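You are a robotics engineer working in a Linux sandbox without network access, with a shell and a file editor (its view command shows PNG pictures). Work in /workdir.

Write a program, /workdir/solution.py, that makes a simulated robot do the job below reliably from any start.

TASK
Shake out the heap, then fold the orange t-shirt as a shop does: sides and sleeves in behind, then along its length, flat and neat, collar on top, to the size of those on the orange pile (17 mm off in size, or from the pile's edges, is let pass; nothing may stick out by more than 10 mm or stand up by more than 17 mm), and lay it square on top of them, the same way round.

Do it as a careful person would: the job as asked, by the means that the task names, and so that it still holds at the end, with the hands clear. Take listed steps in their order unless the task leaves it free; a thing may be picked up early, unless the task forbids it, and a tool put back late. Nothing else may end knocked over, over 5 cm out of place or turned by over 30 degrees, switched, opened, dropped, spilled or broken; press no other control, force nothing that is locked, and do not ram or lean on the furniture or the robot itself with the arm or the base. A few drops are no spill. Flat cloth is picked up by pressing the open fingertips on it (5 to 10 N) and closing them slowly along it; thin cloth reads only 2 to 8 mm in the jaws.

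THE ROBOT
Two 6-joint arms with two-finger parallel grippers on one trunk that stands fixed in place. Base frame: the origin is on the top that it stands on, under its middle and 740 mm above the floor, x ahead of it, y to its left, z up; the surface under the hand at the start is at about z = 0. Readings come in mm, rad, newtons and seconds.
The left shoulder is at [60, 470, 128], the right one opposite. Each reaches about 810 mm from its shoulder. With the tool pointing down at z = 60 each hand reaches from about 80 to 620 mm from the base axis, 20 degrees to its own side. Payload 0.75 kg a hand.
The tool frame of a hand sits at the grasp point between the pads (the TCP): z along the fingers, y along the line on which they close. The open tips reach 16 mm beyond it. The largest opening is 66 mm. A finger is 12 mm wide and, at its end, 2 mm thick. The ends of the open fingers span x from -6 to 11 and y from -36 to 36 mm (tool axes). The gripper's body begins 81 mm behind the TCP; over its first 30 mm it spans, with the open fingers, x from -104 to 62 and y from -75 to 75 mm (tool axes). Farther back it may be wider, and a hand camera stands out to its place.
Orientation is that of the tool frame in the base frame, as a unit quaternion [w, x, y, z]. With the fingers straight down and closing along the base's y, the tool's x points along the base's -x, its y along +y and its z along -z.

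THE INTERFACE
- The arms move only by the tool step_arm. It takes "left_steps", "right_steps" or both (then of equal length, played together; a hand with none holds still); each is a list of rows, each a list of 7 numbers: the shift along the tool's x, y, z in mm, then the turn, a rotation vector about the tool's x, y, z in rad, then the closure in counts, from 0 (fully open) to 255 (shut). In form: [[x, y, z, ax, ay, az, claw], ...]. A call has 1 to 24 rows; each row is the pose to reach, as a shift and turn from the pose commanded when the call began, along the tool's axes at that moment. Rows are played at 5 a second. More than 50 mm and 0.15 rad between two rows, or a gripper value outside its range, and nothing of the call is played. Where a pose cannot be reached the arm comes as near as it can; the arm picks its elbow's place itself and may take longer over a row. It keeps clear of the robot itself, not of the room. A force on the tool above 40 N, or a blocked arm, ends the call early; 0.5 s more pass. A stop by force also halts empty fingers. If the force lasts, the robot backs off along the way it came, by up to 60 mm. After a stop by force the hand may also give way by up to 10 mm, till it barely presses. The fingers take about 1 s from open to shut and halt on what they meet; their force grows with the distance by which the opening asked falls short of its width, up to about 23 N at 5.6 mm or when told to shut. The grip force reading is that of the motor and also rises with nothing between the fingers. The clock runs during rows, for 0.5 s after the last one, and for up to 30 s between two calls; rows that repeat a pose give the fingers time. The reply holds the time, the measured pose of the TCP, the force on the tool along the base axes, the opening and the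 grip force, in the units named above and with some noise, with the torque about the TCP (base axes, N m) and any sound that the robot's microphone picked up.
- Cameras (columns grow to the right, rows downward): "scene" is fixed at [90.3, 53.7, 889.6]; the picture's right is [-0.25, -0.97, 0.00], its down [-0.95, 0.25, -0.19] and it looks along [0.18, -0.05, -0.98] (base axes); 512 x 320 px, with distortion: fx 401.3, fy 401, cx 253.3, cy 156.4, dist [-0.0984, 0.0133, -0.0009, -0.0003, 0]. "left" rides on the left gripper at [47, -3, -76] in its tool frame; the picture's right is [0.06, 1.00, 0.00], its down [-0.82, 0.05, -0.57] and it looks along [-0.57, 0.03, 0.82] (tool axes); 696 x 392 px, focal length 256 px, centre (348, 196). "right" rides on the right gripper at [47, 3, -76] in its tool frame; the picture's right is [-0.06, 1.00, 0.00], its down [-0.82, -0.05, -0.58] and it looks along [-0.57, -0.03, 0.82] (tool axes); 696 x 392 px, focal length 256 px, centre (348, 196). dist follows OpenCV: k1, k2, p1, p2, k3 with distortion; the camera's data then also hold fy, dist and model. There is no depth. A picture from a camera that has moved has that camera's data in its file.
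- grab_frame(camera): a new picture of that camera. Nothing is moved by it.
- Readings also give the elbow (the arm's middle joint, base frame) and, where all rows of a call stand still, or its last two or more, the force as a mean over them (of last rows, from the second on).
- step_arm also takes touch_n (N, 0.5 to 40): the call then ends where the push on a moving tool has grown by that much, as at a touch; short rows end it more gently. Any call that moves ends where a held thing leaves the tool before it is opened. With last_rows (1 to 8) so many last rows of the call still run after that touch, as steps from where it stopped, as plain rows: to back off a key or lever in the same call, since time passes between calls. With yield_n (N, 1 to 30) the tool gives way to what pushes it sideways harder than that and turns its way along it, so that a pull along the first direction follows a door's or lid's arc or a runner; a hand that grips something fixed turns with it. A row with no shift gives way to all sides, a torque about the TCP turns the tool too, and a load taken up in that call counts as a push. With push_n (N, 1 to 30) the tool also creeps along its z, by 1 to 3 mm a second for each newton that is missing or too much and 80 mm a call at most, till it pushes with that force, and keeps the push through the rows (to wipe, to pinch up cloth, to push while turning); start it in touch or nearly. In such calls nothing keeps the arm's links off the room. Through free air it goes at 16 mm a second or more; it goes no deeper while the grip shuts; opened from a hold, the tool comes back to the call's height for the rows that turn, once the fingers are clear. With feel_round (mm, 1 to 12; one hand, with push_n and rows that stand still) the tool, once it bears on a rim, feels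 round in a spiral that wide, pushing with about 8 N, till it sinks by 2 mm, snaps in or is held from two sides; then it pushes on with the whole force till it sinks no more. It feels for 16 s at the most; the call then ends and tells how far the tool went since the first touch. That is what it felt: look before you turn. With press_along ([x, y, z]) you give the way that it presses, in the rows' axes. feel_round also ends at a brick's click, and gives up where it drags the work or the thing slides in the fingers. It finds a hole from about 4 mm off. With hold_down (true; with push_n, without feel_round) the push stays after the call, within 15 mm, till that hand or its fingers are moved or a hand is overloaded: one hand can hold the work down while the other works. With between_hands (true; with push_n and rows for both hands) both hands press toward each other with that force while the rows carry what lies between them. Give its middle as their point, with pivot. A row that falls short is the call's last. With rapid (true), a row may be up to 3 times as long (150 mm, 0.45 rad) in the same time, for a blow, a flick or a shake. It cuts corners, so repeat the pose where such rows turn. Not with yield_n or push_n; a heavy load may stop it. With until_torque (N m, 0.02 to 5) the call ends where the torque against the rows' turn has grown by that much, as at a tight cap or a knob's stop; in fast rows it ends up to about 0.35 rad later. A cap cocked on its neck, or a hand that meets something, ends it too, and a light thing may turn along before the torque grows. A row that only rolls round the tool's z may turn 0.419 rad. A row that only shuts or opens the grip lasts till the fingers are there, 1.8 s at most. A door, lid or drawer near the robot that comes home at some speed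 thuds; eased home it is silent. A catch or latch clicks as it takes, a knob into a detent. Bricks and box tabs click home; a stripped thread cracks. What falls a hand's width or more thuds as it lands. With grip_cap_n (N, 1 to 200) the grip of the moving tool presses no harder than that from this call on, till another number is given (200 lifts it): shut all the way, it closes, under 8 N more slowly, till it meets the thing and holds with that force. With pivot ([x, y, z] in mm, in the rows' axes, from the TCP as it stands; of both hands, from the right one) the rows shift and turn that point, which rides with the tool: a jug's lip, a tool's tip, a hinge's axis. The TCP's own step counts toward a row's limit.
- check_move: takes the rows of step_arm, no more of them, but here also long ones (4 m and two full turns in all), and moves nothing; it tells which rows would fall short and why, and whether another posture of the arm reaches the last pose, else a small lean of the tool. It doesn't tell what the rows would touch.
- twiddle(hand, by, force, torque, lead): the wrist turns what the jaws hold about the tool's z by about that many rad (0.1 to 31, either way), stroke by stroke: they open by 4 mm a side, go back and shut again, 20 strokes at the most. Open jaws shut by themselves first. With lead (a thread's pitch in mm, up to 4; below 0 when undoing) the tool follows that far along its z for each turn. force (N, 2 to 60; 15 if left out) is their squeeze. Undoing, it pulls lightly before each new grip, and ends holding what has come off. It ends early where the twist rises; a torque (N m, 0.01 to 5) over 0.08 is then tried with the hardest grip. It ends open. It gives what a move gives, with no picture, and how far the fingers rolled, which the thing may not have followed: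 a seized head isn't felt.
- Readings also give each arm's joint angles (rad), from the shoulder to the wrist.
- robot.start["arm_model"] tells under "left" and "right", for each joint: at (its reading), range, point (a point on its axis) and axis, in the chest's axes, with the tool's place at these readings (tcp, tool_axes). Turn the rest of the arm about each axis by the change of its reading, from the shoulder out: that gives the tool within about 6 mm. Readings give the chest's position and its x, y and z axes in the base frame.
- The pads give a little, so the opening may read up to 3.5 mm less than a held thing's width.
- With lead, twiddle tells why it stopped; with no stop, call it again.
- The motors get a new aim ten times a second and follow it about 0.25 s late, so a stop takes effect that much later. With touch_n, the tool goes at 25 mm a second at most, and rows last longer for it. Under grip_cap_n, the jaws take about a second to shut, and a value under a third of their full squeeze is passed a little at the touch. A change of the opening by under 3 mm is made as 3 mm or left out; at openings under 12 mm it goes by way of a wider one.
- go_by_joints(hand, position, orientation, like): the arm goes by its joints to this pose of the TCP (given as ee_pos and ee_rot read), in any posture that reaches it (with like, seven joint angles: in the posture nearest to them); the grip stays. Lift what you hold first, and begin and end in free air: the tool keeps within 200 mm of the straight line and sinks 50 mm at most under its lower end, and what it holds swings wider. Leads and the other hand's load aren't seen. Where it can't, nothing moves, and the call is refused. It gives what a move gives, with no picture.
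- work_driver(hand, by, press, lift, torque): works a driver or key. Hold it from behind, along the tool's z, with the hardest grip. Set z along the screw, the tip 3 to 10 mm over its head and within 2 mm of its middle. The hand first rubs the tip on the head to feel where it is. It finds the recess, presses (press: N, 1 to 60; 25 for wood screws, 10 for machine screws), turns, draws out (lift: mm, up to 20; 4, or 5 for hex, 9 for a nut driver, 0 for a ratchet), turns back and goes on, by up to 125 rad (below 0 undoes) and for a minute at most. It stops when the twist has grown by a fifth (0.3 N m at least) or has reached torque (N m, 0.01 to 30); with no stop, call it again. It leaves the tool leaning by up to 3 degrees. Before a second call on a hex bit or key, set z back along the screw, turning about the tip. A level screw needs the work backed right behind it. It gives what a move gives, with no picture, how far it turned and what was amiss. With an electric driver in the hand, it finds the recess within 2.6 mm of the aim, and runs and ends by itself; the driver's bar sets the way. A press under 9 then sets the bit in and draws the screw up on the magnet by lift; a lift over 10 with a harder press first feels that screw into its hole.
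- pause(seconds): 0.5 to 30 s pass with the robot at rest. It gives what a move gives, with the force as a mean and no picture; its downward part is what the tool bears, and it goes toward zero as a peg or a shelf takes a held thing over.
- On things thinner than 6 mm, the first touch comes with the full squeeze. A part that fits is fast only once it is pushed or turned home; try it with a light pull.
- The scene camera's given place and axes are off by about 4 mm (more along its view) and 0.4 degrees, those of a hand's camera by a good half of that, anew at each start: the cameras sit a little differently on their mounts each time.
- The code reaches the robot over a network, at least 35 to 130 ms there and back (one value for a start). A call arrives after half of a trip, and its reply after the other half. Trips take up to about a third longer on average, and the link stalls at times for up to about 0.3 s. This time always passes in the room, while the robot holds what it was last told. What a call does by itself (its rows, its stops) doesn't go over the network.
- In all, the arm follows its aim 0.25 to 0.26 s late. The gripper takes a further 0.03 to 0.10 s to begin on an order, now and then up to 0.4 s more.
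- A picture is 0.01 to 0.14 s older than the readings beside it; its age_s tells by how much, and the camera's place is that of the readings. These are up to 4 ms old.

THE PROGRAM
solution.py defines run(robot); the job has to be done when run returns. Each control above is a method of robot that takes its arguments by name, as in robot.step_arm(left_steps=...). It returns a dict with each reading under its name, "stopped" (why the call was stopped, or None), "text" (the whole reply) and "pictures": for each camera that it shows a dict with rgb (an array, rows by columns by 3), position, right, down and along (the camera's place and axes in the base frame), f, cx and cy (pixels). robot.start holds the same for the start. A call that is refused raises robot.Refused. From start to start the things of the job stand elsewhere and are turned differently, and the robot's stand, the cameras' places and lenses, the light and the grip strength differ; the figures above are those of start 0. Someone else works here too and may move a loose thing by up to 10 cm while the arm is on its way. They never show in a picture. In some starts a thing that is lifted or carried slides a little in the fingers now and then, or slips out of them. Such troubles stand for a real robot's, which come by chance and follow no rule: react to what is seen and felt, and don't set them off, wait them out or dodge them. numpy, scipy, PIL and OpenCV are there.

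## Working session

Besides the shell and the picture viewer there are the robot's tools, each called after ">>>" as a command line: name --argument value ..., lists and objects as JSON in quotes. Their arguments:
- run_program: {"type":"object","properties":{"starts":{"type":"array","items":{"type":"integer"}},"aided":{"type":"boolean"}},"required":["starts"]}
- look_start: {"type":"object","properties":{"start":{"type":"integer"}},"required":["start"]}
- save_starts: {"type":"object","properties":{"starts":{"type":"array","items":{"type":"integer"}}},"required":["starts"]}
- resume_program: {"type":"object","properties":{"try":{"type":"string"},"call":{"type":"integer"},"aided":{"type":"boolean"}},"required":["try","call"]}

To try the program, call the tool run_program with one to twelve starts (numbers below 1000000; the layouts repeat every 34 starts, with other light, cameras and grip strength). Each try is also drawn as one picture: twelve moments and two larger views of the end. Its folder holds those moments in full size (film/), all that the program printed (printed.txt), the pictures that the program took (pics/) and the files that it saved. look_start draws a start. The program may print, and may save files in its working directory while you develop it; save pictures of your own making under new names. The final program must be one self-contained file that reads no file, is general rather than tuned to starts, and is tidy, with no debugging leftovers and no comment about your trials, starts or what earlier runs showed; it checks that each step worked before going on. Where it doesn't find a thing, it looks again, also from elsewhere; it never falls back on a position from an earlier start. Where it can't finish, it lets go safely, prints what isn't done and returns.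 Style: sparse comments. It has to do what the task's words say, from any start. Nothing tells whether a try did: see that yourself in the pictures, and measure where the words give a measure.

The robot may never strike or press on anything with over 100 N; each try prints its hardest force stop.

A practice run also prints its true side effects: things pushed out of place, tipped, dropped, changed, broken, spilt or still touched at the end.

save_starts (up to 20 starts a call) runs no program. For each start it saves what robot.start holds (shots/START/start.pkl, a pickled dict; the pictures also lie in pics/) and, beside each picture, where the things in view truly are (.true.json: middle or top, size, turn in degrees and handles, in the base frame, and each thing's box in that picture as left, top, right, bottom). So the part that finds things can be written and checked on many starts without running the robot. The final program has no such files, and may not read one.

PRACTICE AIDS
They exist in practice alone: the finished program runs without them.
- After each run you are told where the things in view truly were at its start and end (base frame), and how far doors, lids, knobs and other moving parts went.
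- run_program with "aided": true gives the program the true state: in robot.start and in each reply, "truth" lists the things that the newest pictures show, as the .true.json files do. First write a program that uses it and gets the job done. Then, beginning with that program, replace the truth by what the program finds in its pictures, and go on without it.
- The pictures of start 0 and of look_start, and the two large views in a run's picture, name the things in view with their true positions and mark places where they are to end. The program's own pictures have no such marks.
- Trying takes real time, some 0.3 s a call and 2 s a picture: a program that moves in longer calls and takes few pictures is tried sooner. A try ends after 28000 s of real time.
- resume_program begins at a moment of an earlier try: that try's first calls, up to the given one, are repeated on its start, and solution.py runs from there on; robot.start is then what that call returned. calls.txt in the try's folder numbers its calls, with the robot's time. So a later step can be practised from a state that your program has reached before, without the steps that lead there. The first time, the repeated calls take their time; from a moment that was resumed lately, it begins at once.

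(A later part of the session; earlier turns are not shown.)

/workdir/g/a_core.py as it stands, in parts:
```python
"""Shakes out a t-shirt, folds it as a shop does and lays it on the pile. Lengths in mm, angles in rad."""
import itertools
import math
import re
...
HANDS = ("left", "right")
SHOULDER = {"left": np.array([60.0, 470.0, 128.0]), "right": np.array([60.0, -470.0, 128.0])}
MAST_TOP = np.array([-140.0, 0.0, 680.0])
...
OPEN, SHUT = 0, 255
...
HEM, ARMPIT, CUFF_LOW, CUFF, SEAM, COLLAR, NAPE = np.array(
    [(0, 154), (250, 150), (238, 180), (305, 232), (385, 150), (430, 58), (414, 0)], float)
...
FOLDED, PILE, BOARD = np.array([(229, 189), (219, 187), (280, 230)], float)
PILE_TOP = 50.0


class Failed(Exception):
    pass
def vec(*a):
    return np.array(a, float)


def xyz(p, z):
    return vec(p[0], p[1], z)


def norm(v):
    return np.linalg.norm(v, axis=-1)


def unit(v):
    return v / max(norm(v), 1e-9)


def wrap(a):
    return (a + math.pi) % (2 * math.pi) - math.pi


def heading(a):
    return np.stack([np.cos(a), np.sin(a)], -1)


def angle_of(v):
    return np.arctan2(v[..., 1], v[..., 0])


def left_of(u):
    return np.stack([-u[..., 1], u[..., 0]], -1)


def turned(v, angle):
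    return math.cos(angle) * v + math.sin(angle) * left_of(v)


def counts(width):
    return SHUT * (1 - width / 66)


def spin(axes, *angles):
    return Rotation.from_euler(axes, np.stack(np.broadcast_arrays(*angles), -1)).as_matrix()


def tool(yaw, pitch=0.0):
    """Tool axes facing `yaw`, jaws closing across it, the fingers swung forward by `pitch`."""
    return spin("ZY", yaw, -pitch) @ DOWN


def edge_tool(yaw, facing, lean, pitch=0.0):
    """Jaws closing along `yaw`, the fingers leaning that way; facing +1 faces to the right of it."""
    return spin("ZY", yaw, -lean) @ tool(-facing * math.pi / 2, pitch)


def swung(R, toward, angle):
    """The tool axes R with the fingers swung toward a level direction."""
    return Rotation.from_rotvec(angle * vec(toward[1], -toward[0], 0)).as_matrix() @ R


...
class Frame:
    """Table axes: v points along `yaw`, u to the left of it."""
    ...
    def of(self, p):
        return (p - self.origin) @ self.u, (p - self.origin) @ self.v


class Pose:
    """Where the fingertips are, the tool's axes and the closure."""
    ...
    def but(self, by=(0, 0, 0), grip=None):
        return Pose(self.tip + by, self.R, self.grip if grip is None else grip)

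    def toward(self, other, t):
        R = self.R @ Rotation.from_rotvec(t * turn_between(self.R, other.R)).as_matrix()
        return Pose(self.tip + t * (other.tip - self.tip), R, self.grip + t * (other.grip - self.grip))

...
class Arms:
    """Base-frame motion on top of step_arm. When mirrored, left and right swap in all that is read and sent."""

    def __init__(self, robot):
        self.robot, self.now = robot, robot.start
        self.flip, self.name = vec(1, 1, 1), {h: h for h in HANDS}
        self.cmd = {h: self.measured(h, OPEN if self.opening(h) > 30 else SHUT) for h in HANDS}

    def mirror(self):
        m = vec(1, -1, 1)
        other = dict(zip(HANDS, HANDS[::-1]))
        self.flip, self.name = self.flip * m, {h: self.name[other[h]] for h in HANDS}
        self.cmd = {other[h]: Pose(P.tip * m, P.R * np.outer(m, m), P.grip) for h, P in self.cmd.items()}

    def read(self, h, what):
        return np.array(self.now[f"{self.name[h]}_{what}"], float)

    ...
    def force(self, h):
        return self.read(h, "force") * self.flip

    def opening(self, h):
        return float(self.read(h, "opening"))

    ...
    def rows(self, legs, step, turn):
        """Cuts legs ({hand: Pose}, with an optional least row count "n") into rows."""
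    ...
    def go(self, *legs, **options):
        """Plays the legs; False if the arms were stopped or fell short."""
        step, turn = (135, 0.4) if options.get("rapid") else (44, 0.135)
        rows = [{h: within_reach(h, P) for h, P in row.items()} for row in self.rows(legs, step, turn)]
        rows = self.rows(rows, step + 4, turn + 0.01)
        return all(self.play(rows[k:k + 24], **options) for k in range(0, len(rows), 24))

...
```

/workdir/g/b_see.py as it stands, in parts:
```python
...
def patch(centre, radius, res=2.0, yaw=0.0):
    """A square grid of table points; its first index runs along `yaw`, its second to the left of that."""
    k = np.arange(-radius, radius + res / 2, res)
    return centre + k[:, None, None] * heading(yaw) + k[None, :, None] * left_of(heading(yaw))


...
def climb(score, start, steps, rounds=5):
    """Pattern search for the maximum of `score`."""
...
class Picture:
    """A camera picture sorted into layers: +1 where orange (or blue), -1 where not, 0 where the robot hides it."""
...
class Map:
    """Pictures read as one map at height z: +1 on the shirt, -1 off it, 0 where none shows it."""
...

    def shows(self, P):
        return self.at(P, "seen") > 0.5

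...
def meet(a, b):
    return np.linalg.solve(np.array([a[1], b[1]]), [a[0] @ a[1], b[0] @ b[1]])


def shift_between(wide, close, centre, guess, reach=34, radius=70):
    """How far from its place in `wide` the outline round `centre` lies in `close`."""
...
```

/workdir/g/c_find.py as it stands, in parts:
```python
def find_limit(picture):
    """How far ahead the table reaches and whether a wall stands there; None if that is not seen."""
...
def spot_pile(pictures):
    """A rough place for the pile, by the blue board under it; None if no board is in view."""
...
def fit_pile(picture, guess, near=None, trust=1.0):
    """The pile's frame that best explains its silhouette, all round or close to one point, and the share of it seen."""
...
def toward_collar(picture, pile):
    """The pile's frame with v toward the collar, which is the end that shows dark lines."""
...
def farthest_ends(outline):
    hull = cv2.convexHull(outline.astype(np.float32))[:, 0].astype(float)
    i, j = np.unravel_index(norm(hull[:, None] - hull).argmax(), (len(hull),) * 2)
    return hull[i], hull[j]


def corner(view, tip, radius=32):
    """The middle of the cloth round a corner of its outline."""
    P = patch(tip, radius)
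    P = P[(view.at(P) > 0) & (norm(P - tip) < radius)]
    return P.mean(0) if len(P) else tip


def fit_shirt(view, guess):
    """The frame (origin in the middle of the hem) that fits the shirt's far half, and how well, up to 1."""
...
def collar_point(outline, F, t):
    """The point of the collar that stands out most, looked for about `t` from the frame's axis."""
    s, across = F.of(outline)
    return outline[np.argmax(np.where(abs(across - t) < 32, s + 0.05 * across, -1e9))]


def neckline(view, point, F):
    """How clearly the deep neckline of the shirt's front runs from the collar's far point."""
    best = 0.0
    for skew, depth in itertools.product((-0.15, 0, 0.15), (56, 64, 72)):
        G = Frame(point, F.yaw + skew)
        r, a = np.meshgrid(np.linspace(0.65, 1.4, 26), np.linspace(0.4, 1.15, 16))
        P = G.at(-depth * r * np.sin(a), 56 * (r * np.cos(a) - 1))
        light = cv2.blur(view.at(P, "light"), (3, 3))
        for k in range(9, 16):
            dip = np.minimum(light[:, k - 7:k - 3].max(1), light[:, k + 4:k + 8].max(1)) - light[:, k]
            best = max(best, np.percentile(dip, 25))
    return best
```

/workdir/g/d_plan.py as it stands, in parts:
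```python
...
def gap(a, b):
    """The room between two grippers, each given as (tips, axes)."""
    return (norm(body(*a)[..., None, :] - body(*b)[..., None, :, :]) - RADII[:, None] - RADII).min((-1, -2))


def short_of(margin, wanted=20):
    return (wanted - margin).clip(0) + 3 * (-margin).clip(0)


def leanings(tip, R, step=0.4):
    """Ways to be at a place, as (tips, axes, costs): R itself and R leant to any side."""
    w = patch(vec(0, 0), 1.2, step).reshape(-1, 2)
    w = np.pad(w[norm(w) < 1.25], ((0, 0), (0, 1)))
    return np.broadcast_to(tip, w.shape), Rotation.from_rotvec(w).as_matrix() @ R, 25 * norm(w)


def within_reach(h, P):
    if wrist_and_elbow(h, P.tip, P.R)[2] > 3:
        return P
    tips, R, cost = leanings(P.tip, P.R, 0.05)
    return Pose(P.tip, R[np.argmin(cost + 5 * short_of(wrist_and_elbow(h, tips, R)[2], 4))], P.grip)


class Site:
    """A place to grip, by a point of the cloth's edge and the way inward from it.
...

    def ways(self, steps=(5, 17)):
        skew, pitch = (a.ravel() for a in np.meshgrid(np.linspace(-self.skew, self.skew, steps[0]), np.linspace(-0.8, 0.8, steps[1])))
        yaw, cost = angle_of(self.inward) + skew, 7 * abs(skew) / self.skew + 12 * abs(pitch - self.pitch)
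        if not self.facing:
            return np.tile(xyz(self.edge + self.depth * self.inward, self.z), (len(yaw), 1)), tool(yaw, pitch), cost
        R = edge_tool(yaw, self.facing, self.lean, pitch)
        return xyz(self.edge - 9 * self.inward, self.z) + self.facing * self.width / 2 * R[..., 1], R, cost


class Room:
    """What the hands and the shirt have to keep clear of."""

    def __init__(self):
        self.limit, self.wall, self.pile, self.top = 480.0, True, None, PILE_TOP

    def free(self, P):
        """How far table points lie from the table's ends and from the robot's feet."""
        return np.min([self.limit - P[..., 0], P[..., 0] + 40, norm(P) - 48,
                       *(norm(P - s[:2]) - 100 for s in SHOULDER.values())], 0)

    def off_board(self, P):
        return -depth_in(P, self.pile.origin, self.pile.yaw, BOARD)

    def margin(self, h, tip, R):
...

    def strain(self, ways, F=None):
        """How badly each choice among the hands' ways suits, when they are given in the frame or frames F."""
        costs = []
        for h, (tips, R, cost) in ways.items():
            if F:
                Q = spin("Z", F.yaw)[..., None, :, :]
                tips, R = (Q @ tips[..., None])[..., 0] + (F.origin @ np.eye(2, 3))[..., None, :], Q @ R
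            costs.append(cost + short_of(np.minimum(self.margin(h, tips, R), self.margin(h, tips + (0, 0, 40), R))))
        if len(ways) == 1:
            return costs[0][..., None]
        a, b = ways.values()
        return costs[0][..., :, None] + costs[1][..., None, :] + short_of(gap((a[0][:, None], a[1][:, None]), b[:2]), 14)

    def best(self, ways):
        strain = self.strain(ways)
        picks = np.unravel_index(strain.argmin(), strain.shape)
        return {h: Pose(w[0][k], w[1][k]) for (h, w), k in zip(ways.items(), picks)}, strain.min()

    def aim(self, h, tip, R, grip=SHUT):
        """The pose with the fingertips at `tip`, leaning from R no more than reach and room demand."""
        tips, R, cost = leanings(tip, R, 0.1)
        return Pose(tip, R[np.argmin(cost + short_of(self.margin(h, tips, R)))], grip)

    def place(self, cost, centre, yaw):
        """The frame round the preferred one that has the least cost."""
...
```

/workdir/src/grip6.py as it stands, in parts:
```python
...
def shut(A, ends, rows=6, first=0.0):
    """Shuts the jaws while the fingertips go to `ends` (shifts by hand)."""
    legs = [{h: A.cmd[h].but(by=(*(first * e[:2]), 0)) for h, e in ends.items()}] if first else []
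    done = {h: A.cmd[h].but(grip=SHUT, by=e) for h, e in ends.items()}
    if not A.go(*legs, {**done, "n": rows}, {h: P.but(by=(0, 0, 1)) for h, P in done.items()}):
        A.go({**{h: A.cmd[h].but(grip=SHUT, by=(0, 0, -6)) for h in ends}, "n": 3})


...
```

```bash
cd /workdir; python3 - <<'E'
s=open('g/d_plan.py').read()
s=s.replace('''Q = spin("Z", F.yaw)[..., None, :, :]''','''Q = spin("ZY", F.yaw, 0)[..., None, :, :]''')
s=s.replace('''    def strain(self, ways, F=None):
        """How badly each choice among the hands' ways suits, when they are given in the frame or frames F."""''','''    def strain(self, ways, F=None, via=((0, 0, 40),)):
        """How badly each choice among the hands' ways suits, come to by `via`; F holds the frames they are given in."""''')
s=s.replace('''            costs.append(cost + short_of(np.minimum(self.margin(h, tips, R), self.margin(h, tips + (0, 0, 40), R))))''','''            costs.append(cost + short_of(np.min([self.margin(h, tips + by, R) for by in ((0, 0, 0), *via)], 0)))''')
s=s.replace('''    def best(self, ways):
        strain = self.strain(ways)
        picks = np.unravel_index(strain.argmin(), strain.shape)
        return {h: Pose(w[0][k], w[1][k]) for (h, w), k in zip(ways.items(), picks)}, strain.min()
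''','''    def best(self, ways, **options):
        strain = self.strain(ways, **options)
        picks = np.unravel_index(strain.argmin(), strain.shape)
        log("    strain", round(strain.min()))  # DEBUG
        return {h: Pose(w[0][k], w[1][k]) for (h, w), k in zip(ways.items(), picks)}
''')
s=s.replace('''    def ways(self, steps=(5, 17)):
        skew, pitch = (a.ravel() for a in np.meshgrid(np.linspace(-self.skew, self.skew, steps[0]), np.linspace(-0.8, 0.8, steps[1])))
''','''    def ways(self, skews=5, pitches=17):
        skew, pitch = (a.ravel() for a in np.meshgrid(np.linspace(-self.skew, self.skew, skews), np.linspace(-0.8, 0.8, pitches)))
''')
open('g/d_plan.py','w').write(s)
E
cat > g/e_hands.py <<'E'


def seen(found, what):
    if found is None:
        raise Failed(f"{what} is not to be seen")
    return found


class Hands(Arms):
    """Takes hold of cloth, carries it and lets it go."""

    def __init__(self, robot):
        super().__init__(robot)
        self.room, self.holding = Room(), set()
        self.aim = self.room.aim
        # Where each hand's readings put a point, less where the scene camera puts it.
        self.offset = {h: vec(0, 0) for h in HANDS}

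    def move(self, *legs, **options):
        arrived = self.go(*legs, **options)
        if any(self.opening(h) < 1.2 for h in self.holding):
            raise Failed("the shirt slipped out of a hand")
        if not arrived and not self.go(legs[-1]):
            raise Failed("an arm did not get where it should")

    def park(self, hands=HANDS):
        poses = {h: Pose((300, 530 * SIDE[h], 250), tool(-0.9 * SIDE[h]), OPEN) for h in hands}
        if any(norm(self.cmd[h].tip - P.tip) > 5 for h, P in poses.items()):
            halfway = {h: self.cmd[h].toward(P, 0.4) for h, P in poses.items()}
            self.move({h: self.aim(h, vec(max(P.tip[0], 220), P.tip[1], max(P.tip[2], 220)), P.R, OPEN)
                       for h, P in halfway.items()}, poses)

    def settle(self, tips):
        """Brings the fingertips as they are read to these places."""
        self.move({**{h: self.cmd[h].but(by=np.clip(p - self.tip(h), -30, 30)) for h, p in tips.items()}, "n": 2})

    def hover(self, poses, height=24):
        legs = [{h: P.but(by=(0, 0, z)) for h, P in poses.items()} for z in (height + 20, height)]
        if any(norm(self.cmd[h].tip - P.tip) > 90 for h, P in poses.items()):
            legs.insert(0, {h: self.aim(h, P.tip + (0, 0, 110), P.R, P.grip) for h, P in poses.items()})
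        if any(norm(self.cmd[h].tip - P.tip) > 300 for h, P in poses.items()):
            on_the_way = {h: self.cmd[h].toward(P, 0.7) for h, P in legs[0].items()}
            legs.insert(0, {h: self.aim(h, vec(max(P.tip[0], 170), P.tip[1], P.tip[2] + 30), P.R, P.grip)
                            for h, P in on_the_way.items()})
        self.move(*legs)
        # A press leaves the arm's aim at an unknown height, so take it anew from the readings.
        for h in poses:
            self.cmd[h] = self.cmd[h].but(by=(0, 0, self.tip(h)[2] - 3 - self.cmd[h].tip[2]))

    def locate(self, h, view, site, first):
        """Where the hand's own camera puts the site's edge point."""
        close = Map([Picture(self.picture(h))], view.z)
        if first:
            self.offset[h] = shift_between(view, close, site.edge, self.offset[h])
        edge, n = site.edge + self.offset[h], site.inward
        rim = close.edge(edge + 22 * n, -n, 8, 60)
        log("    align", h, np.round(self.offset[h]), "rim", rim and round((rim[0] - edge) @ n, 1))  # DEBUG
        return rim[0] if rim and abs((rim[0] - edge) @ n) < (6 if first else 30) else edge

    def press_and_shut(self, poses, force):
        """Presses the open fingertips down at these poses and shuts them slowly along what they rest on."""
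        options, above = {"push_n": force}, {}
        for h, P in poses.items():
            up = P.R[:, 2] / P.R[2, 2]
            if len(poses) == 1:
                up, options["press_along"] = vec(0, 0, 1), -self.cmd[h].R[2]
            above[h] = P.but(by=13 * up + xyz(np.clip(self.cmd[h].tip - self.tip(h), -6, 6), 0))
        legs = [{**above, "n": 2}, {**above, "n": 6}]
        for k in range(1, 10):
            t = min(k / 7, 1)
            legs.append({h: P.but(by=vec(0, 0, -t * 33 * (1 - P.grip / SHUT) * abs(P.R[2, 1])) + 0.8 * (-1) ** k * P.R[:, 0],
                                  grip=P.grip + t * (SHUT - P.grip)) for h, P in above.items()})
        if not self.go(*legs, **options):
            self.go({**{h: self.cmd[h].but(grip=SHUT, by=(0, 0, -6)) for h in poses}, "n": 2})

    def grab(self, view, sites, lift=30):
        """Grips at the sites and lifts. Gives, by hand, the edge point beside the tips and how far inside it they shut."""
        todo, grips = dict(sites), {}
        for attempt in range(3):
            poses = {h: P.but(grip=counts(todo[h].width)) for h, P in self.room.best({h: s.ways() for h, s in todo.items()}).items()}
            self.hover({h: P.but(by=xyz(self.offset[h], 0)) for h, P in poses.items()})
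            edges = {h: self.locate(h, view, s, attempt == 0) if view else s.edge + self.offset[h] for h, s in todo.items()}
            self.press_and_shut({h: P.but(by=xyz(edges[h] - todo[h].edge, 0)) for h, P in poses.items()}, 5 + attempt)
            for h, s in todo.items():
                depth = (self.tip(h)[:2] - edges[h]) @ s.inward
                grips[h] = self.tip(h)[:2] - depth * s.inward, depth
            self.go({h: within_reach(h, Pose(xyz(self.cmd[h].tip, s.z + lift), self.cmd[h].R)) for h, s in todo.items()})
            for h in todo:  # DEBUG
                self.picture(h)  # DEBUG
                log("GRIP", h, "op", self.opening(h), "in", round(grips[h][1]), "side", round((grips[h][0] - edges[h]) @ left_of(todo[h].inward)))  # DEBUG
            self.holding |= {h for h in todo if self.opening(h) >= 1.2}
            todo = {h: s for h, s in todo.items() if h not in self.holding}
            if not todo:
                return grips
            for s in todo.values():
                s.width, s.depth, s.lean = min(s.width + 6, 64), s.depth + 4, (0.3, 0.0, 0.0)[attempt]
        raise Failed("the fingers did not get the cloth")

    def release(self, outward, width=32, back=32):
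        """Opens the jaws, the lower finger staying where it is, and draws them out level."""
        self.holding -= set(outward)
        opened = {h: self.cmd[h].but(grip=counts(width), by=xyz(3 * d, 0) + 0.4 * width * self.cmd[h].R[2, 1] * self.cmd[h].R[:, 1])
                  for h, d in outward.items()}
        clear = {h: opened[h].but(by=xyz(back * d, 10)) for h, d in outward.items()}
        self.go({**opened, "n": 2}, {**clear, "n": 2})
        self.move({h: self.aim(h, self.cmd[h].tip + xyz(10 * d, 90), self.cmd[h].R, opened[h].grip) for h, d in outward.items()})

    def shake(self, *shifts):
        top = {h: self.cmd[h] for h in HANDS}
        self.move(*[{h: P.but(by=by) for h, P in top.items()} for by in (*shifts, (0, 0, 0), (0, 0, 0))], rapid=True)

    def stretch(self, limit):
        """Draws the hands apart until the cloth between them pulls; gives their distance as commanded."""
        for step in range(6):
            span = (self.tip("left") - self.tip("right")) * (1, 1, 0)
            pull = (self.force("right") - self.force("left")) @ unit(span) / 2
            log("    stretch", round(norm(span)), round(pull, 1))  # DEBUG
            if (pull > 4.5 and step) or norm(span) > limit:
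                break
            self.move({h: self.cmd[h].but(by=SIDE[h] * (10 if norm(span) < limit - 50 else 5) * unit(span)) for h in HANDS})
        return norm((self.cmd["left"].tip - self.cmd["right"].tip)[:2])
E
cat > g/f_job.py <<'E'


def line_sites(hem, seam, u):
    return {"right": Site(hem, u, pitch=0.1, width=50, skew=0.2), "left": Site(seam, -u, pitch=0.1, width=50, skew=0.2)}


def flap_sites(hem, cuff, v):
    return {"right": Site(hem, -v, 1), "left": Site(cuff, -v, -1)}


def hem_sites(far, near, u):
    return {"right": Site(far, u, 1, -0.3, width=48, lean=0.1), "left": Site(near, u, -1, -0.3, width=48, lean=0.1)}


class Job(Hands):
    """The steps of the task. Left and right are swapped if need be, so that the pile always lies to the right."""

    def overhead(self, h, point, yaw=None):
        yaw = -SIDE[h] * math.pi / 2 if yaw is None else yaw
        P = self.aim(h, xyz(point, 330), tool(yaw, -0.3), OPEN)
        self.move({h: P.but(by=(0, 0, -60))}, {h: P, "n": 3})
        return Picture(self.picture(h))

    def survey(self):
        self.park()
        pictures = [Picture(self.picture("scene"))]
        pile = spot_pile(pictures)
        for x, h in itertools.product((120, 330), HANDS):
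            if not pile:
                pictures.append(self.overhead(h, vec(x, 230 * SIDE[h])))
                self.park()
                pile = spot_pile(pictures)
        if seen(pile, "the pile").origin[1] > 0:
            self.mirror()
            pile = Frame(pile.origin * (1, -1), -pile.yaw)
        self.scene = Picture(self.picture("scene"))
        self.room.limit, self.room.wall = find_limit(self.scene) or find_limit(self.overhead("left", vec(350, 150), 0)) or (560, True)
        self.find_pile(pile)
        log("room", self.room.limit, self.room.wall, "mirrored", self.flip[1] < 0)  # DEBUG

    def find_pile(self, guess):
        above = self.overhead("right", guess.origin)
        pile = toward_collar(above, fit_pile(above, seen(spot_pile([above]), "the pile"))[0])
        self.room.pile = pile
        self.park()
        fitted, share = fit_pile(Picture(self.picture("scene")), pile)
        if share > 0.5 and norm(fitted.origin - pile.origin) < 60:
            self.room.pile = fitted
        log("pile hand", pile.origin.round(), round(pile.yaw, 3), "scene", fitted.origin.round(), round(fitted.yaw, 3), round(share, 2))  # DEBUG
        return share > 0.5

    def cost(self, F, cloth, *pairs, weight=1.0):
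        """How badly the frames F suit cloth at these (s, t) and these pairs of ways, given in their axes."""
        room, total = self.room, 0
        for s, t in cloth:
            P = F.at(s, t)
            total += 0.5 * (15 - room.free(P)).clip(0) + 0.5 * (12 - room.off_board(P)).clip(0)
            total += 10 * (1 - np.mean([self.scene.at(P + by, 0, "seen") for by in (30 * X, -30 * X, 30 * Y, -30 * Y)], 0))
        for pair in pairs:
            ways = {h: w.ways(3, 5) if isinstance(w, Site) else w for h, w in pair.items()}
            total += weight * room.strain(ways, F, via=()).min((-1, -2))
        return total

    def plan(self):
        """Chooses where the shirt is laid down after each of its three hangs."""
        def across(t, *places):
            return {h: leanings(vec(t + dt, s, z), tool(-SIDE[h] * math.pi / 2, 0.3)) for h, (s, dt, z) in zip(HANDS, places)}

        far_half = [HEM, CUFF, SEAM, COLLAR]
        line = line_sites(vec(91, 0), vec(91, 412), Y)
        self.shaken_at = self.room.place(lambda F: self.cost(
            F, [(105, 20), (160, 90), (40, 90), (0, -10)], across(248, (230, 0, 160), (-230, 0, 160)),
            {"right": Site(vec(60, 95), heading(0.34), 1)}) + 0.15 * self.cost(F, [(-176, 140), (-200, 250)]), vec(215, -47), 0.35)
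        self.spread_at = self.room.place(lambda F: self.cost(
            F, far_half + [COLLAR * (1, -1), CUFF * (1, -1), HEM * (1, -1), (100, -154), (0, 0)], line,
            across(-143, (330, -110, 14), (-30, 0, 20))) + self.cost(
            F, [], across(270, (300, 0, 470), (0, 0, 450)), weight=0.15), vec(320, -45), 0)
        self.folded_at = self.room.place(lambda F: self.cost(
            F, far_half + [(s, -92) for s in (0, 100, 415)] + [(0, 0)], flap_sites(vec(154, 17), CUFF[::-1], X),
            hem_sites(vec(73, 0), vec(-73, 0), Y), across(-92, (430, 0, 12), (-15, 0, 12))) + self.cost(
            F, [], across(245, (400, 0, 350), (15, 0, 350)), line, weight=0.25) + 0.5 * np.min(
            [self.drag_cost(F, drag) for drag in (110, 190)], 0), vec(320, -85), 0)

    def stack_sites(self, far, near, u):
        """The grips at the ends of the fold, shared out so that the hands uncross on their way to the pile."""
        hands = HANDS if wrap(self.room.pile.yaw - angle_of(-u)) > 0 else HANDS[::-1]
        return {h: Site(p, u, facing, 0.45, width=VAR["width"], lean=VAR["lean"], skew=0.3) for h, p, facing in zip(hands, (far, near), (-1, 1))}

    def drag_cost(self, F, drag):
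        fold, hem = 200 - drag, 335 - drag
        ends = {h: leanings(vec(-73 * SIDE[h], hem, 30), edge_tool(math.pi / 2, -SIDE[h], -0.3, -0.3)) for h in HANDS}
        stack = self.stack_sites(vec(73, fold), vec(-73, fold), Y)
        return self.cost(F, [(fold - 30, t) for t in (-92, 0, 92)], ends, stack)

    def look(self, z=4.0, hands=HANDS):
        """The map and outline of the shirt; a hand's camera adds what the scene camera cannot show."""
        self.park(hands)
        view = Map([Picture(self.picture("scene"))], z, self.room.pile)
        outline = view.outline(vec(280, 60), 460)
        for h in hands[::-1]:
            if outline is None:
                hidden = vec(330, 150 * SIDE[h])[None]
            else:
                hidden = outline[~np.all([view.shows(outline + 9 * d) for d in (X, Y, -X, -Y)], 0)]
            if outline is None or (len(hidden) > 25 and len(hands) == 2):
                point = hidden[len(hidden) // 2]
                h = "left" if point[1] > 0 else "right"
                log("    hidden", point.round())  # DEBUG
                view.add(self.overhead(h, np.minimum(point, (self.room.limit - 110, 999))), point)
                outline = view.outline(vec(280, 60), 460)
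        return view, seen(outline, "the shirt")

    def farthest_out(self, F, t, *stations):
        """The hands' distance from the frame's axis, cut down to what the wall or the table's end allows."""
        end = self.room.limit + (-35 if self.room.wall else 25)
        return min(t, *((end - F.at(s, 0)[0]) / F.v[0] for s in stations))

    def shake_out(self):
        """Lifts the heap by its farthest ends, shakes it and lays it down; the left hand keeps its end."""
        view, outline = self.look(8)
        tag("heap")  # DEBUG
        ends, sites = sorted(farthest_ends(outline), key=lambda p: -p[1]), {}
        for h, p, q in zip(HANDS, ends, ends[::-1]):
            middle = corner(view, p)
            inward = unit(unit(middle - p) + unit(q - p))
            sites[h] = Site(middle - 18 * inward, inward, pitch=0.3, depth=18, skew=0.7)
        self.grab(view, sites, 70)
        F = self.shaken_at

        def pair(centre, apart, z):
            return {h: self.aim(h, xyz(centre + SIDE[h] * apart / 2 * F.u, z), tool(F.yaw - 1.5 * SIDE[h], 0.6)) for h in HANDS}

        middle, top = np.mean(ends, 0), F.at(34, 103)
        forward = np.clip(200 - middle[0], 0, 150) * X
        self.move({h: self.aim(h, self.cmd[h].tip + xyz(forward, 60), self.cmd[h].R) for h in HANDS},
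                  pair((middle + forward + top) / 2, max(300, norm(ends[0] - ends[1])), 260), pair(top, 400, 400), pair(top, 460, 410))
        self.shake((0, 0, -70), (0, 0, 0), (0, 0, -70))
        self.move(*[pair(F.at(0, t), 460, z) for t, z in ((-15, 350), (-5, 315), (136, 216), (248, 160))])
        self.holding.discard("right")
        self.move({"right": self.cmd["right"].but(grip=OPEN, by=xyz(-3 * F.u, 3))})

    def spread(self):
        """Takes the hem's corner under the held cuff, shakes the shirt between the two and lays it out flat."""
        view, outline = self.look(hands=("right",))
        tag("dropped")  # DEBUG
        s, t = self.shaken_at.of(outline)
        tip = outline[np.argmax(0.5 * s - t)]
        n = turned(unit(corner(view, tip, 60) - tip), math.pi / 4)
        hem, out = seen(view.edge(tip - 45 * left_of(n) + 30 * n, -n, 30, 70), "the hem")
        side = seen(view.rim(hem - 14 * out, -left_of(out), 90), "the hem's corner")
        self.grab(view, {"right": Site(side + 14 * out + 16 * left_of(out), -out, 1)}, 40)
        F = self.spread_at

        def hang(s, hem, cuff, lean=0.0, pitch=0.3, apart=312):
            span = math.sqrt(apart**2 - norm(vec(*hem) - cuff) ** 2)
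            return {"right": self.aim("right", xyz(F.at(s, hem[0]), hem[1]), swung(edge_tool(F.yaw + math.pi / 2, 1, 0.5 + pitch), F.v, lean)),
                    "left": self.aim("left", xyz(F.at(s + span, cuff[0]), cuff[1]), swung(tool(F.yaw - math.pi / 2, pitch), F.v, lean))}

        self.move(hang(0, (-60, 220), (60, 260), apart=295), hang(-45, (20, 505), (20, 419), pitch=0.5))
        self.shake(*[xyz(k * 50 * F.v, -10) for k in (-1, 1, -1, 1)], *[(0, 0, z) for z in (0, -90, 0, -90)])
        far, tilt = self.farthest_out(F, 270, 0, 305), VAR["tilt"]
        z, rise = 425 + 150 * tilt, 312 * math.sin(0.27 - tilt)
        self.move(hang(0, (far, z), (far, z + rise), 0.5), *[
            hang(0, (far - (far + 143) * k**0.85, (z - 20) * (1 - k) + 14), (far - (far + 235) * k**0.85, (z - 20 + rise) * (1 - k) + 14),
                 0.5 * (1 - k), 0.3 * (1 - k), 312 - 8 * k) for k in np.linspace(0.1, 1, 7)])
        self.release({"right": -F.u, "left": unit(F.u - 0.5 * F.v)}, 26)

    def flat_shirt(self, guess):
        """Looks at the shirt laid out. Gives its map, outline, a frame on its far side and the collar's far point."""
        view, outline = self.look()
        F, fit = fit_shirt(view, guess)
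        tag("flat")  # DEBUG
        log("fit", round(fit, 2), F.origin.round(), round(F.yaw, 2))  # DEBUG
        if fit < 0.55:
            raise Failed("the shirt does not lie spread out")
        side, out = seen(view.edge(F.at(120, 100), F.v, 85, 110), "the shirt's side")
        G = Frame(side, angle_of(out))
        return view, outline, G, collar_point(outline, G, -103)

    def turn_over(self, view, G, collar):
        """Lifts the shirt by the line of the first fold and lays it on its other face, the side and sleeve on top."""
        inside = -G.of(collar)[1]
        t = 33 - inside if 88 < inside < 120 else -70
        hem, seam = (seen(view.rim(G.at(s, t), k * G.u, 220), "the shirt's end") for s, k in ((0, -1), (180, 1)))
        log("line", round(t), "collar", round(inside), "length", round(norm(hem - seam)))  # DEBUG
        self.grab(view, line_sites(hem, seam, G.u), 40)
        F, apart = self.folded_at, self.stretch(415)

        def line(s, t, z, lean):
            return {h: self.aim(h, xyz(F.at(s + apart * (h == "left"), t), z), swung(tool(F.yaw - SIDE[h] * math.pi / 2, 0.3), F.v, lean))
                    for h in HANDS}

        self.move(line(-10, 60, 400, 0))
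        self.shake((0, 0, -70), (0, 0, 0), (0, 0, -70))
        far = self.farthest_out(F, 245, 0, 400)
        self.move(line(15, far - 5, 370, 0.3), line(15, far, 335, 0.3),
                  *[line(15, far - (far + 77) * k**0.85, 320 * (1 - k) + 26, 0.3 + 0.2 * k) for k in np.linspace(0.1, 1, 6)])
        self.settle({h: xyz(self.cmd[h].tip[:2] - 15 * F.v, 9) for h in HANDS})
        self.release({h: SIDE[h] * F.u for h in HANDS}, 34)

    def first_fold(self):
        """Turns the shirt over until it lies face down with its near side folded in."""
        view, outline, G, collar = self.flat_shirt(self.spread_at)
        log("neckline", round(neckline(view, collar, G), 4))  # DEBUG
        for _ in range(4):
            self.turn_over(view, G, collar)
            view, outline, G, collar = self.flat_shirt(self.folded_at)
            front, inside = neckline(view, collar, G), -G.of(collar)[1]
            log("neckline", round(front, 4), "collar", round(inside))  # DEBUG
            if front < 0.011:
                return view, outline
        raise Failed("the shirt does not come to lie face down")

    def second_fold(self, view, outline):
        """Folds the far side and sleeve in. Gives a frame on the middle line of the strip."""
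        near, out = seen(view.edge(self.folded_at.at(205, -30), -self.folded_at.v, 160, 130), "the first fold")
        F = Frame(near, angle_of(-out))
        cuff = outline[np.argmax(F.of(outline)[1])]
        hem = seen(view.edge(F.at(-100, 190), -F.u, 30, 170), "the hem")
        side = seen(view.edge(hem[0] + 60 * F.u, F.v, 45, 130), "the shirt's side")
        sites = flap_sites(meet(hem, side) + 17 * F.u, cuff - 2 * F.v, F.v)
        log("hem corner", round(F.of(sites["right"].edge)[1]), "cuff", round(F.of(cuff)[1]))  # DEBUG
        grips = self.grab(view, sites, 25)
        starts, ends = {h: edge - depth * F.v for h, (edge, depth) in grips.items()}, {}
        for h, taken_up in (("right", 26), ("left", 36)):
            ends[h] = grips[h][0] - (2 * (F.of(sites[h].edge)[1] - WIDTH) - taken_up) * F.v

        def arc(h, a):
            z = 16 + 10 * a / math.pi + 0.8 * (norm(ends[h] - starts[h]) / 2 - 10) * math.sin(a)
            return self.aim(h, xyz(starts[h] + (ends[h] - starts[h]) * (1 - math.cos(a)) / 2, z),
                            edge_tool(F.yaw + math.pi, -SIDE[h], 0.15 - 0.7 * a / math.pi, 0.1))

        self.move(*[{h: arc(h, a) for h in HANDS} for a in np.linspace(0.13, 0.93, 7) * math.pi])
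        self.settle({"right": xyz(ends["right"], 12), "left": xyz(ends["left"], 22)})
        self.release({h: -F.v for h in HANDS}, 32, 30)
        return Frame(F.at(0, WIDTH / 2), F.yaw)

    def measure(self, F, half, z):
        """Looks at the folded shirt round F. Gives its map, a frame in the middle of its right end, its length and width."""
        view, outline = self.look(z)
        far, near = (seen(view.edge(F.origin, k * F.v, half, 150), "a side of the shirt") for k in (1, -1))
        middle = (far[0] + near[0]) / 2, unit(far[1] - near[1])
        end = seen(view.edge(middle[0], -left_of(middle[1]), 60, 300), "the end of the shirt")
        F = Frame(meet(end, middle), angle_of(middle[1]))
        return view, F, F.of(outline)[0].max(), (far[0] - near[0]) @ F.v

    def corners(self, view, F, inset):
        """The points of the right end that lie `inset` from the far and the near side."""
        sides = (seen(view.edge(F.at(45, 0), k * F.v, 25, 150), "a side of the shirt")[0] - k * inset * F.v for k in (1, -1))
        return [seen(view.rim(p, -F.u, 90), "a corner of the shirt") for p in sides]

    def third_fold(self, F):
        """Draws the strip within reach by its hem and folds that up toward the collar."""
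        view, F, length, width = self.measure(F, 150, 7)
        tag("strip")  # DEBUG
        log("strip", round(length), round(width))  # DEBUG
        drag = min(range(90, 251, 20), key=lambda d: self.drag_cost(Frame(F.origin[None], vec(F.yaw)), d)[0])
        grips = self.grab(view, hem_sites(*self.corners(view, F, 19), F.u))

        def hem_at(s, z, lean):
            return {h: self.aim(h, xyz(grips[h][0] - 3 * SIDE[h] * F.v + s * F.u, z), edge_tool(F.yaw + math.pi / 2, -SIDE[h], lean, -0.3))
                    for h in HANDS}

        back = 105 - drag
        self.move(hem_at(min(back + 60, 30), 110, 0.2), hem_at(back, 180, 0.2), hem_at(back - 15, 150, 0.2))
        view = Map([Picture(self.picture("scene"))], 8)
        tag("dragged")  # DEBUG
        tops = [F.of(p)[0] for p in (view.rim(F.at(length - drag - 70, t), F.u, 150) for t in range(-70, 71, 5)) if p is not None]
        collar = max(tops) if len(tops) > 12 else length - drag
        log("drag", drag, "moved", round(length - collar), len(tops))  # DEBUG
        end, fold = collar - (2 * LENGTH - length + 64), collar - LENGTH
        self.move(hem_at(fold - 60, 150, 0.1), *[hem_at(fold + (end - fold) * math.sin(a), 34 + (end - fold - 12) * math.cos(a), -0.5 * math.sin(a))
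                                                for a in (0, 0.35, 0.7, 1.05, 1.35)])
        self.settle({h: P.tip for h, P in hem_at(end, 30, 0).items()})
        self.release({h: F.u for h in HANDS}, 34, 26)
        return Frame(F.at(collar - LENGTH / 2, 0), F.yaw)

    def sight(self, poses):
        """Holds the empty hands over these poses on the pile; gives the pile as each hand's camera places it."""
        self.hover({h: P.but(grip=OPEN) for h, P in poses.items()}, 34)
        found = {h: fit_pile(Picture(self.picture(h)), self.room.pile, P.tip[:2])[0] for h, P in poses.items()}
        self.move({h: self.aim(h, self.cmd[h].tip + (0, 0, 90), self.cmd[h].R, OPEN) for h in poses})
        shifts = {h: found[h].at(*self.room.pile.of(P.tip[:2])) - P.tip[:2] for h, P in poses.items()}
        log("    sight", {h: (poses[h].tip.round().tolist(), shifts[h].round().tolist(), round(found[h].yaw, 3)) for h in poses})  # DEBUG
        return shifts

    def landing(self, places, facings):
        """Poses to lay the shirt down with, as near the pile's fold as both hands get, and the shift that is left."""
        pile, ways = self.room.pile, {}
        skew, pitch, lean = (a.ravel() for a in np.meshgrid((-0.25, 0, 0.25), np.arange(-0.4, 1.25, 0.2), (-0.3, 0, 0.3, 0.55)))
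        for h, p in places.items():
            ways[h] = (np.tile(xyz(p, PILE_TOP + 12), (len(skew), 1)), edge_tool(pile.yaw + skew, facings[h], lean, pitch),
                       20 * abs(skew) + 8 * abs(pitch - 0.45) + 10 * abs(lean - 0.55))
        s, t = (a.ravel() for a in np.meshgrid((-120, -90, -60, -35, 0, 35, 60, 90, 120), (0, *range(40, 201, 20))))
        shifts, via = pile.at(s, t) - pile.origin, [xyz(k * pile.v, k) for k in (70, 140, 210)]
        cost = self.room.strain(ways, Frame(shifts, 0 * s), via).min((-1, -2)) + 0.05 * t + 10 * (t > 0) + 0.2 * abs(s) + 15 * (s != 0)
        k = cost.argmin()
        log("landing short", s[k], t[k], "cost", round(cost[k]))  # DEBUG
        return self.room.best({h: (tips + xyz(shifts[k], 0), R, c) for h, (tips, R, c) in ways.items()}, via=via), (s[k], t[k])

    def transfer(self, F):
        """Lifts the folded shirt by its fold with both hands and lays it face up on the pile."""
        self.find_pile(self.room.pile)
        view, F, length, width = self.measure(F, 60, 15)
        tag("stack")  # DEBUG
        log("stack", round(length), round(width))  # DEBUG
        pile, sites = self.room.pile, self.stack_sites(*self.corners(view, F, VAR["inset"]), F.u)
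        across = {h: F.of(s.edge)[1] for h, s in sites.items()}
        ends, short = self.landing({h: pile.at(across[h], FOLD + 22) for h in sites}, {h: -s.facing for h, s in sites.items()})
        shifts = self.sight(ends)
        self.park()
        grips = self.grab(view, sites, 45)
        starts = {h: self.cmd[h] for h in sites}
        for h, (edge, depth) in grips.items():
            slid = (edge - self.offset[h] - sites[h].edge) @ F.v
            ends[h] = ends[h].but(by=xyz(shifts[h] + (depth - 22) * pile.v + (slid + np.sign(across[h])) * pile.u, 0))
        hang = length - np.mean([depth for _, depth in grips.values()])
        self.move(*[{h: self.aim(h, xyz(grips[h][0] + s * F.u, z), P.R) for h, P in starts.items()} for s, z in ((60, 140), (125, 225), (140, 310))])
        lifted = {h: self.cmd[h] for h in sites}
        over = {h: P.but(by=xyz((hang + VAR["run"]) * pile.v, 248)) for h, P in ends.items()}
        self.move(*self.swing(lifted, over))
        snap(self, "hung")  # DEBUG
        drop = hang - (PILE_TOP if short[1] > 60 else 0)
        self.settle({h: xyz(P.tip, PILE_TOP + 18 + drop) for h, P in over.items()})
        self.move(*[{h: P.but(by=xyz((hang + VAR["run"]) * (1 - k**0.8) * pile.v, 6 + drop * (1 - k))) for h, P in ends.items()}
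                    for k in np.linspace(0.1, 0.96, 9)])
        self.settle({h: P.tip for h, P in ends.items()})
        snap(self, "landed", *HANDS)  # DEBUG
        self.laid = True
        self.release({h: -pile.v for h in HANDS}, 40, 40)
        return short, length, width

    def swing(self, start, end):
        """Legs that carry and turn the two hands together, as if they held a stick."""
        (a, p), (b, q) = (((P["left"].tip + P["right"].tip) / 2, (P["left"].tip - P["right"].tip)[:2] / 2) for P in (start, end))
        turn, legs = wrap(angle_of(q) - angle_of(p)), []
        for k in np.linspace(0.2, 1, 5):
            half = unit(turned(p, k * turn)) * (norm(p) + k * (norm(q) - norm(p)))
            ways = {h: leanings(a + k * (b - a) + SIDE[h] * xyz(half, 0), start[h].toward(end[h], k).R, 0.2) for h in HANDS}
            legs.append(self.room.best({h: [part[w[2] < 16] for part in w] for h, w in ways.items()}, via=()))
        return legs[:-1] + [end]

    def pull(self, edge, by):
        """Takes the shirt on the pile by the middle of an edge and draws it along, low, with one hand."""
        n = -unit(by)
        site = min((Site(edge, n, facing, width=56, lean=0.3, z=PILE_TOP) for facing in (1, -1)),
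                   key=lambda s: self.room.strain({"right": s.ways()}, via=[xyz(by, 0), xyz(by / 2, 0)]).min())
        pose = self.room.best({"right": site.ways()}, via=[xyz(by, 0), xyz(by / 2, 0)])["right"]
        self.offset["right"] = self.sight({"right": pose.but(by=xyz(by, 0))})["right"]
        edge, depth = self.grab(None, {"right": site}, 25)["right"]
        end = xyz(edge + depth * n + by, PILE_TOP + 12)
        self.move({"right": self.aim("right", end + xyz(8 * n, 10), pose.R), "n": int(norm(by) / 25) + 1})
        self.settle({"right": end})
        snap(self, "pulled", "right")  # DEBUG
        self.release({"right": -n}, 40, 40)

    def square_up(self, short, length, width):
        pile, (s, t) = self.room.pile, short
        self.park()
        snap(self, "laid")  # DEBUG
        if t:
            self.overhead("right", pile.origin)  # DEBUG
            self.pull(pile.at(s, FOLD + t), -t * pile.v)
        if s:
            self.overhead("right", pile.origin)  # DEBUG
            self.pull(pile.at(s - np.sign(s) * width / 2, 0), -s * pile.u)
        self.overhead("right", pile.origin)
        self.park()
        snap(self, "end")  # DEBUG

    def put_down(self):
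        """Lays whatever the hands hold on the table and clears them away."""
        hands = [h for h in self.holding if self.opening(h) >= 1.2]
        self.holding = set()
        if hands and not self.laid:
            centre = np.mean([self.cmd[h].tip[:2] for h in hands], 0)
            for t, z in ((120, None), (-60, 30)):
                by = self.folded_at.at(190, t) - centre - (110 * Y if hands == ["right"] else 0)
                self.go({h: self.aim(h, xyz(self.cmd[h].tip[:2] + by, z or max(self.cmd[h].tip[2], 300)), self.cmd[h].R) for h in hands})
                centre = centre + by
        self.go({**{h: self.cmd[h].but(grip=OPEN) for h in HANDS}, "n": 3},
                {h: self.aim(h, xyz(self.cmd[h].tip, max(self.cmd[h].tip[2], 150)), self.cmd[h].R, OPEN) for h in HANDS})
        with contextlib.suppress(Failed):
            self.park()


def run(robot):
    job = Job(robot)
    job.laid = False
    begin(robot, job)  # DEBUG
    try:
        job.survey()
        job.plan()
    except Failed as trouble:
        print(f"Nothing is done: {trouble}.")
        return
    for _ in range(VAR["rounds"]):
        try:
            job.shake_out()
            job.spread()
            strip = job.second_fold(*job.first_fold())
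            job.square_up(*job.transfer(job.third_fold(strip)))
            return
        except (Failed, robot.Refused) as trouble:
            print(f"Trouble: {trouble}.")
            log("TROUBLE", trouble)  # DEBUG
            job.put_down()
            if job.laid:
                break
    print("Not done: the shirt does not lie neatly folded on the pile.")
E
python3 - <<'E'
s=open('/workdir/g/a_core.py').read()
s=s.replace('import itertools\n','import contextlib\nimport itertools\n')
s=s.replace('''SHOULDER = {''','''SIDE = {"left": 1, "right": -1}
SHOULDER = {''')
s=s.replace('''PILE_TOP = 50.0
''','''PILE_TOP = 50.0
# The size folded to, and where the fold comes to lie along the pile.
LENGTH, WIDTH, FOLD = 225.0, 183.0, -107.0
''')
open('/workdir/g/a_core.py','w').write(s)
s=open('/workdir/g/b_see.py').read()
s=s.replace('''    def shows(self, P):''','''    def add(self, picture, centre):
        """Adds a hand's picture, its camera turned so that it agrees with the others round `centre`."""
        P, cam = patch(centre, 200, 5.0), picture.cam
        known = self.at(P)

        def agreement(turn):
            Q = Rotation.from_rotvec(turn).as_matrix()
            picture.cam = {**cam, **{k: Q @ cam[k] for k in ("right", "down", "along")}}
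            return (picture.at(P, self.z) * known - abs(picture.at(P, self.z) * known)).sum() - 3e3 * turn @ turn

        agreement(climb(agreement, (0, 0, 0), (0.04, 0.04, 0.04))[0])
        self.pictures.append(picture)

    def shows(self, P):''')
open('/workdir/g/b_see.py','w').write(s)
E
cat > g/z_debug.py <<'E'


import json
import time

T0 = time.time()
VAR = {"tilt": 0.1, "width": 58, "lean": 0.3, "inset": 19, "run": 15, "rounds": 2}
VARIANTS = []
JOB = []


def log(*a):
    with open("log.txt", "a") as f:
        print(*a, file=f)


def tag(name):
    log("==", name, JOB[1])


def snap(job, name, *cams):
    job.picture("scene")
    tag(name)
    for cam in cams:
        job.picture(cam)


def begin(robot, job):
    JOB[:] = job, 0
    picture = job.picture

    def counted(camera):
        JOB[1] += camera == "scene"
        return picture(camera)
    job.picture = counted
    if VARIANTS:
        seed = int(np.asarray(robot.start["pictures"]["scene"]["position"]).dot([7, 13, 29]))
        VAR.update(VARIANTS[IDS.get(seed, seed) % len(VARIANTS)])
    log("VAR", VAR)


def trace(arms, rows, options):
    n = arms.now
    s = f"[t={n['time']:.1f} r={time.time()-T0:.0f}] {len(rows)}r {[k for k in options] or ''}"
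    for h in rows[0]:
        w = rows[-1][h].tip
        s += f" | {h[0]} {np.round(w).astype(int).tolist()} e{np.round(arms.tip(h)-w).astype(int).tolist()} op {arms.opening(h)} F{np.round(arms.force(h)).astype(int).tolist()}"
    log(s.replace(", ", ","))
    at = [{h: r.get(h, arms.cmd[h]) for h in HANDS} for r in rows]
    P = {h: (np.array([r[h].tip for r in at]), np.array([r[h].R for r in at])) for h in HANDS}
    m = {h: arms.room.margin(h, *P[h]) for h in rows[0]}
    m["gap"] = gap(*P.values())
    for k, v in m.items():
        if v.min() < 2:
            log("    TIGHT", k, round(v.min()), "row", v.argmin(), [at[v.argmin()][h].tip.round().tolist() for h in HANDS if k in (h, "gap")])
    for line in n["text"].split("\n"):
        if line and not line.startswith(("left_", "right_", "time", "chest", "left joints", "right joints")):
            log("    !", line)
    for t in n.get("truth") or []:
        if t["name"] == "orange t-shirt":
            log("    truth", str((np.array(t["own_corners"] + [t["neck"]]) * arms.flip).astype(int).tolist()).replace(" ", ""), "open", t["lies_open"], "top", t["top_z"])
    rec = {k: v for k, v in n.items() if k not in ("pictures", "text")}
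    rec["cmd"] = {h: [arms.cmd[h].tip.tolist(), arms.cmd[h].R.tolist(), arms.cmd[h].grip] for h in HANDS}
    with open("data.jsonl", "a") as f:
        f.write(json.dumps(rec, default=lambda o: np.asarray(o).tolist()) + "\n")


IDS = {}
E
cat src/ids.py | cut -c1-400; cat tools/mkids.py
```

```text
IDS = {0: [90.3, 53.7, 889.6], 1: [0.8, -95.7, 1469.4], 2: [113.5, -49.3, 1088.0], 3: [24.8, 84.5, 843.1], 4: [35.1, -120.9, 885.6], 5: [21.0, 34.5, 939.3], 6: [-101.0, -100.5, 876.0], 7: [56.9, 26.6, 1136.6], 8: [94.4, 70.3, 978.4], 9: [-0.2, 84.3, 837.6], 10: [6.7, -6.1, 828.9], 11: [62.8, 43.7, 848.3], 12: [132.2, -3.5, 1132.3], 13: [21.3, 2.2, 935.2], 14: [305.3, 62.3, 881.5], 15: [-146.5, 3.5


def start_id(robot):
    p = robot.start["pictures"]["scene"]["position"]
    return min(IDS, key=lambda s: np.linalg.norm(p - np.array(IDS[s])))
import glob,pickle,numpy as np
D={}
for f in glob.glob('/workdir/shots/*/start.pkl'):
    s=pickle.load(open(f,'rb'));D[int(f.split('/')[-2])]=np.round(s['pictures']['scene']['position'],1).tolist()
open('/workdir/src/ids.py','w').write('\nIDS = '+str(dict(sorted(D.items())))+'''


def start_id(robot):
    p = robot.start["pictures"]["scene"]["position"]
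    return min(IDS, key=lambda s: np.linalg.norm(p - np.array(IDS[s])))
''')
```

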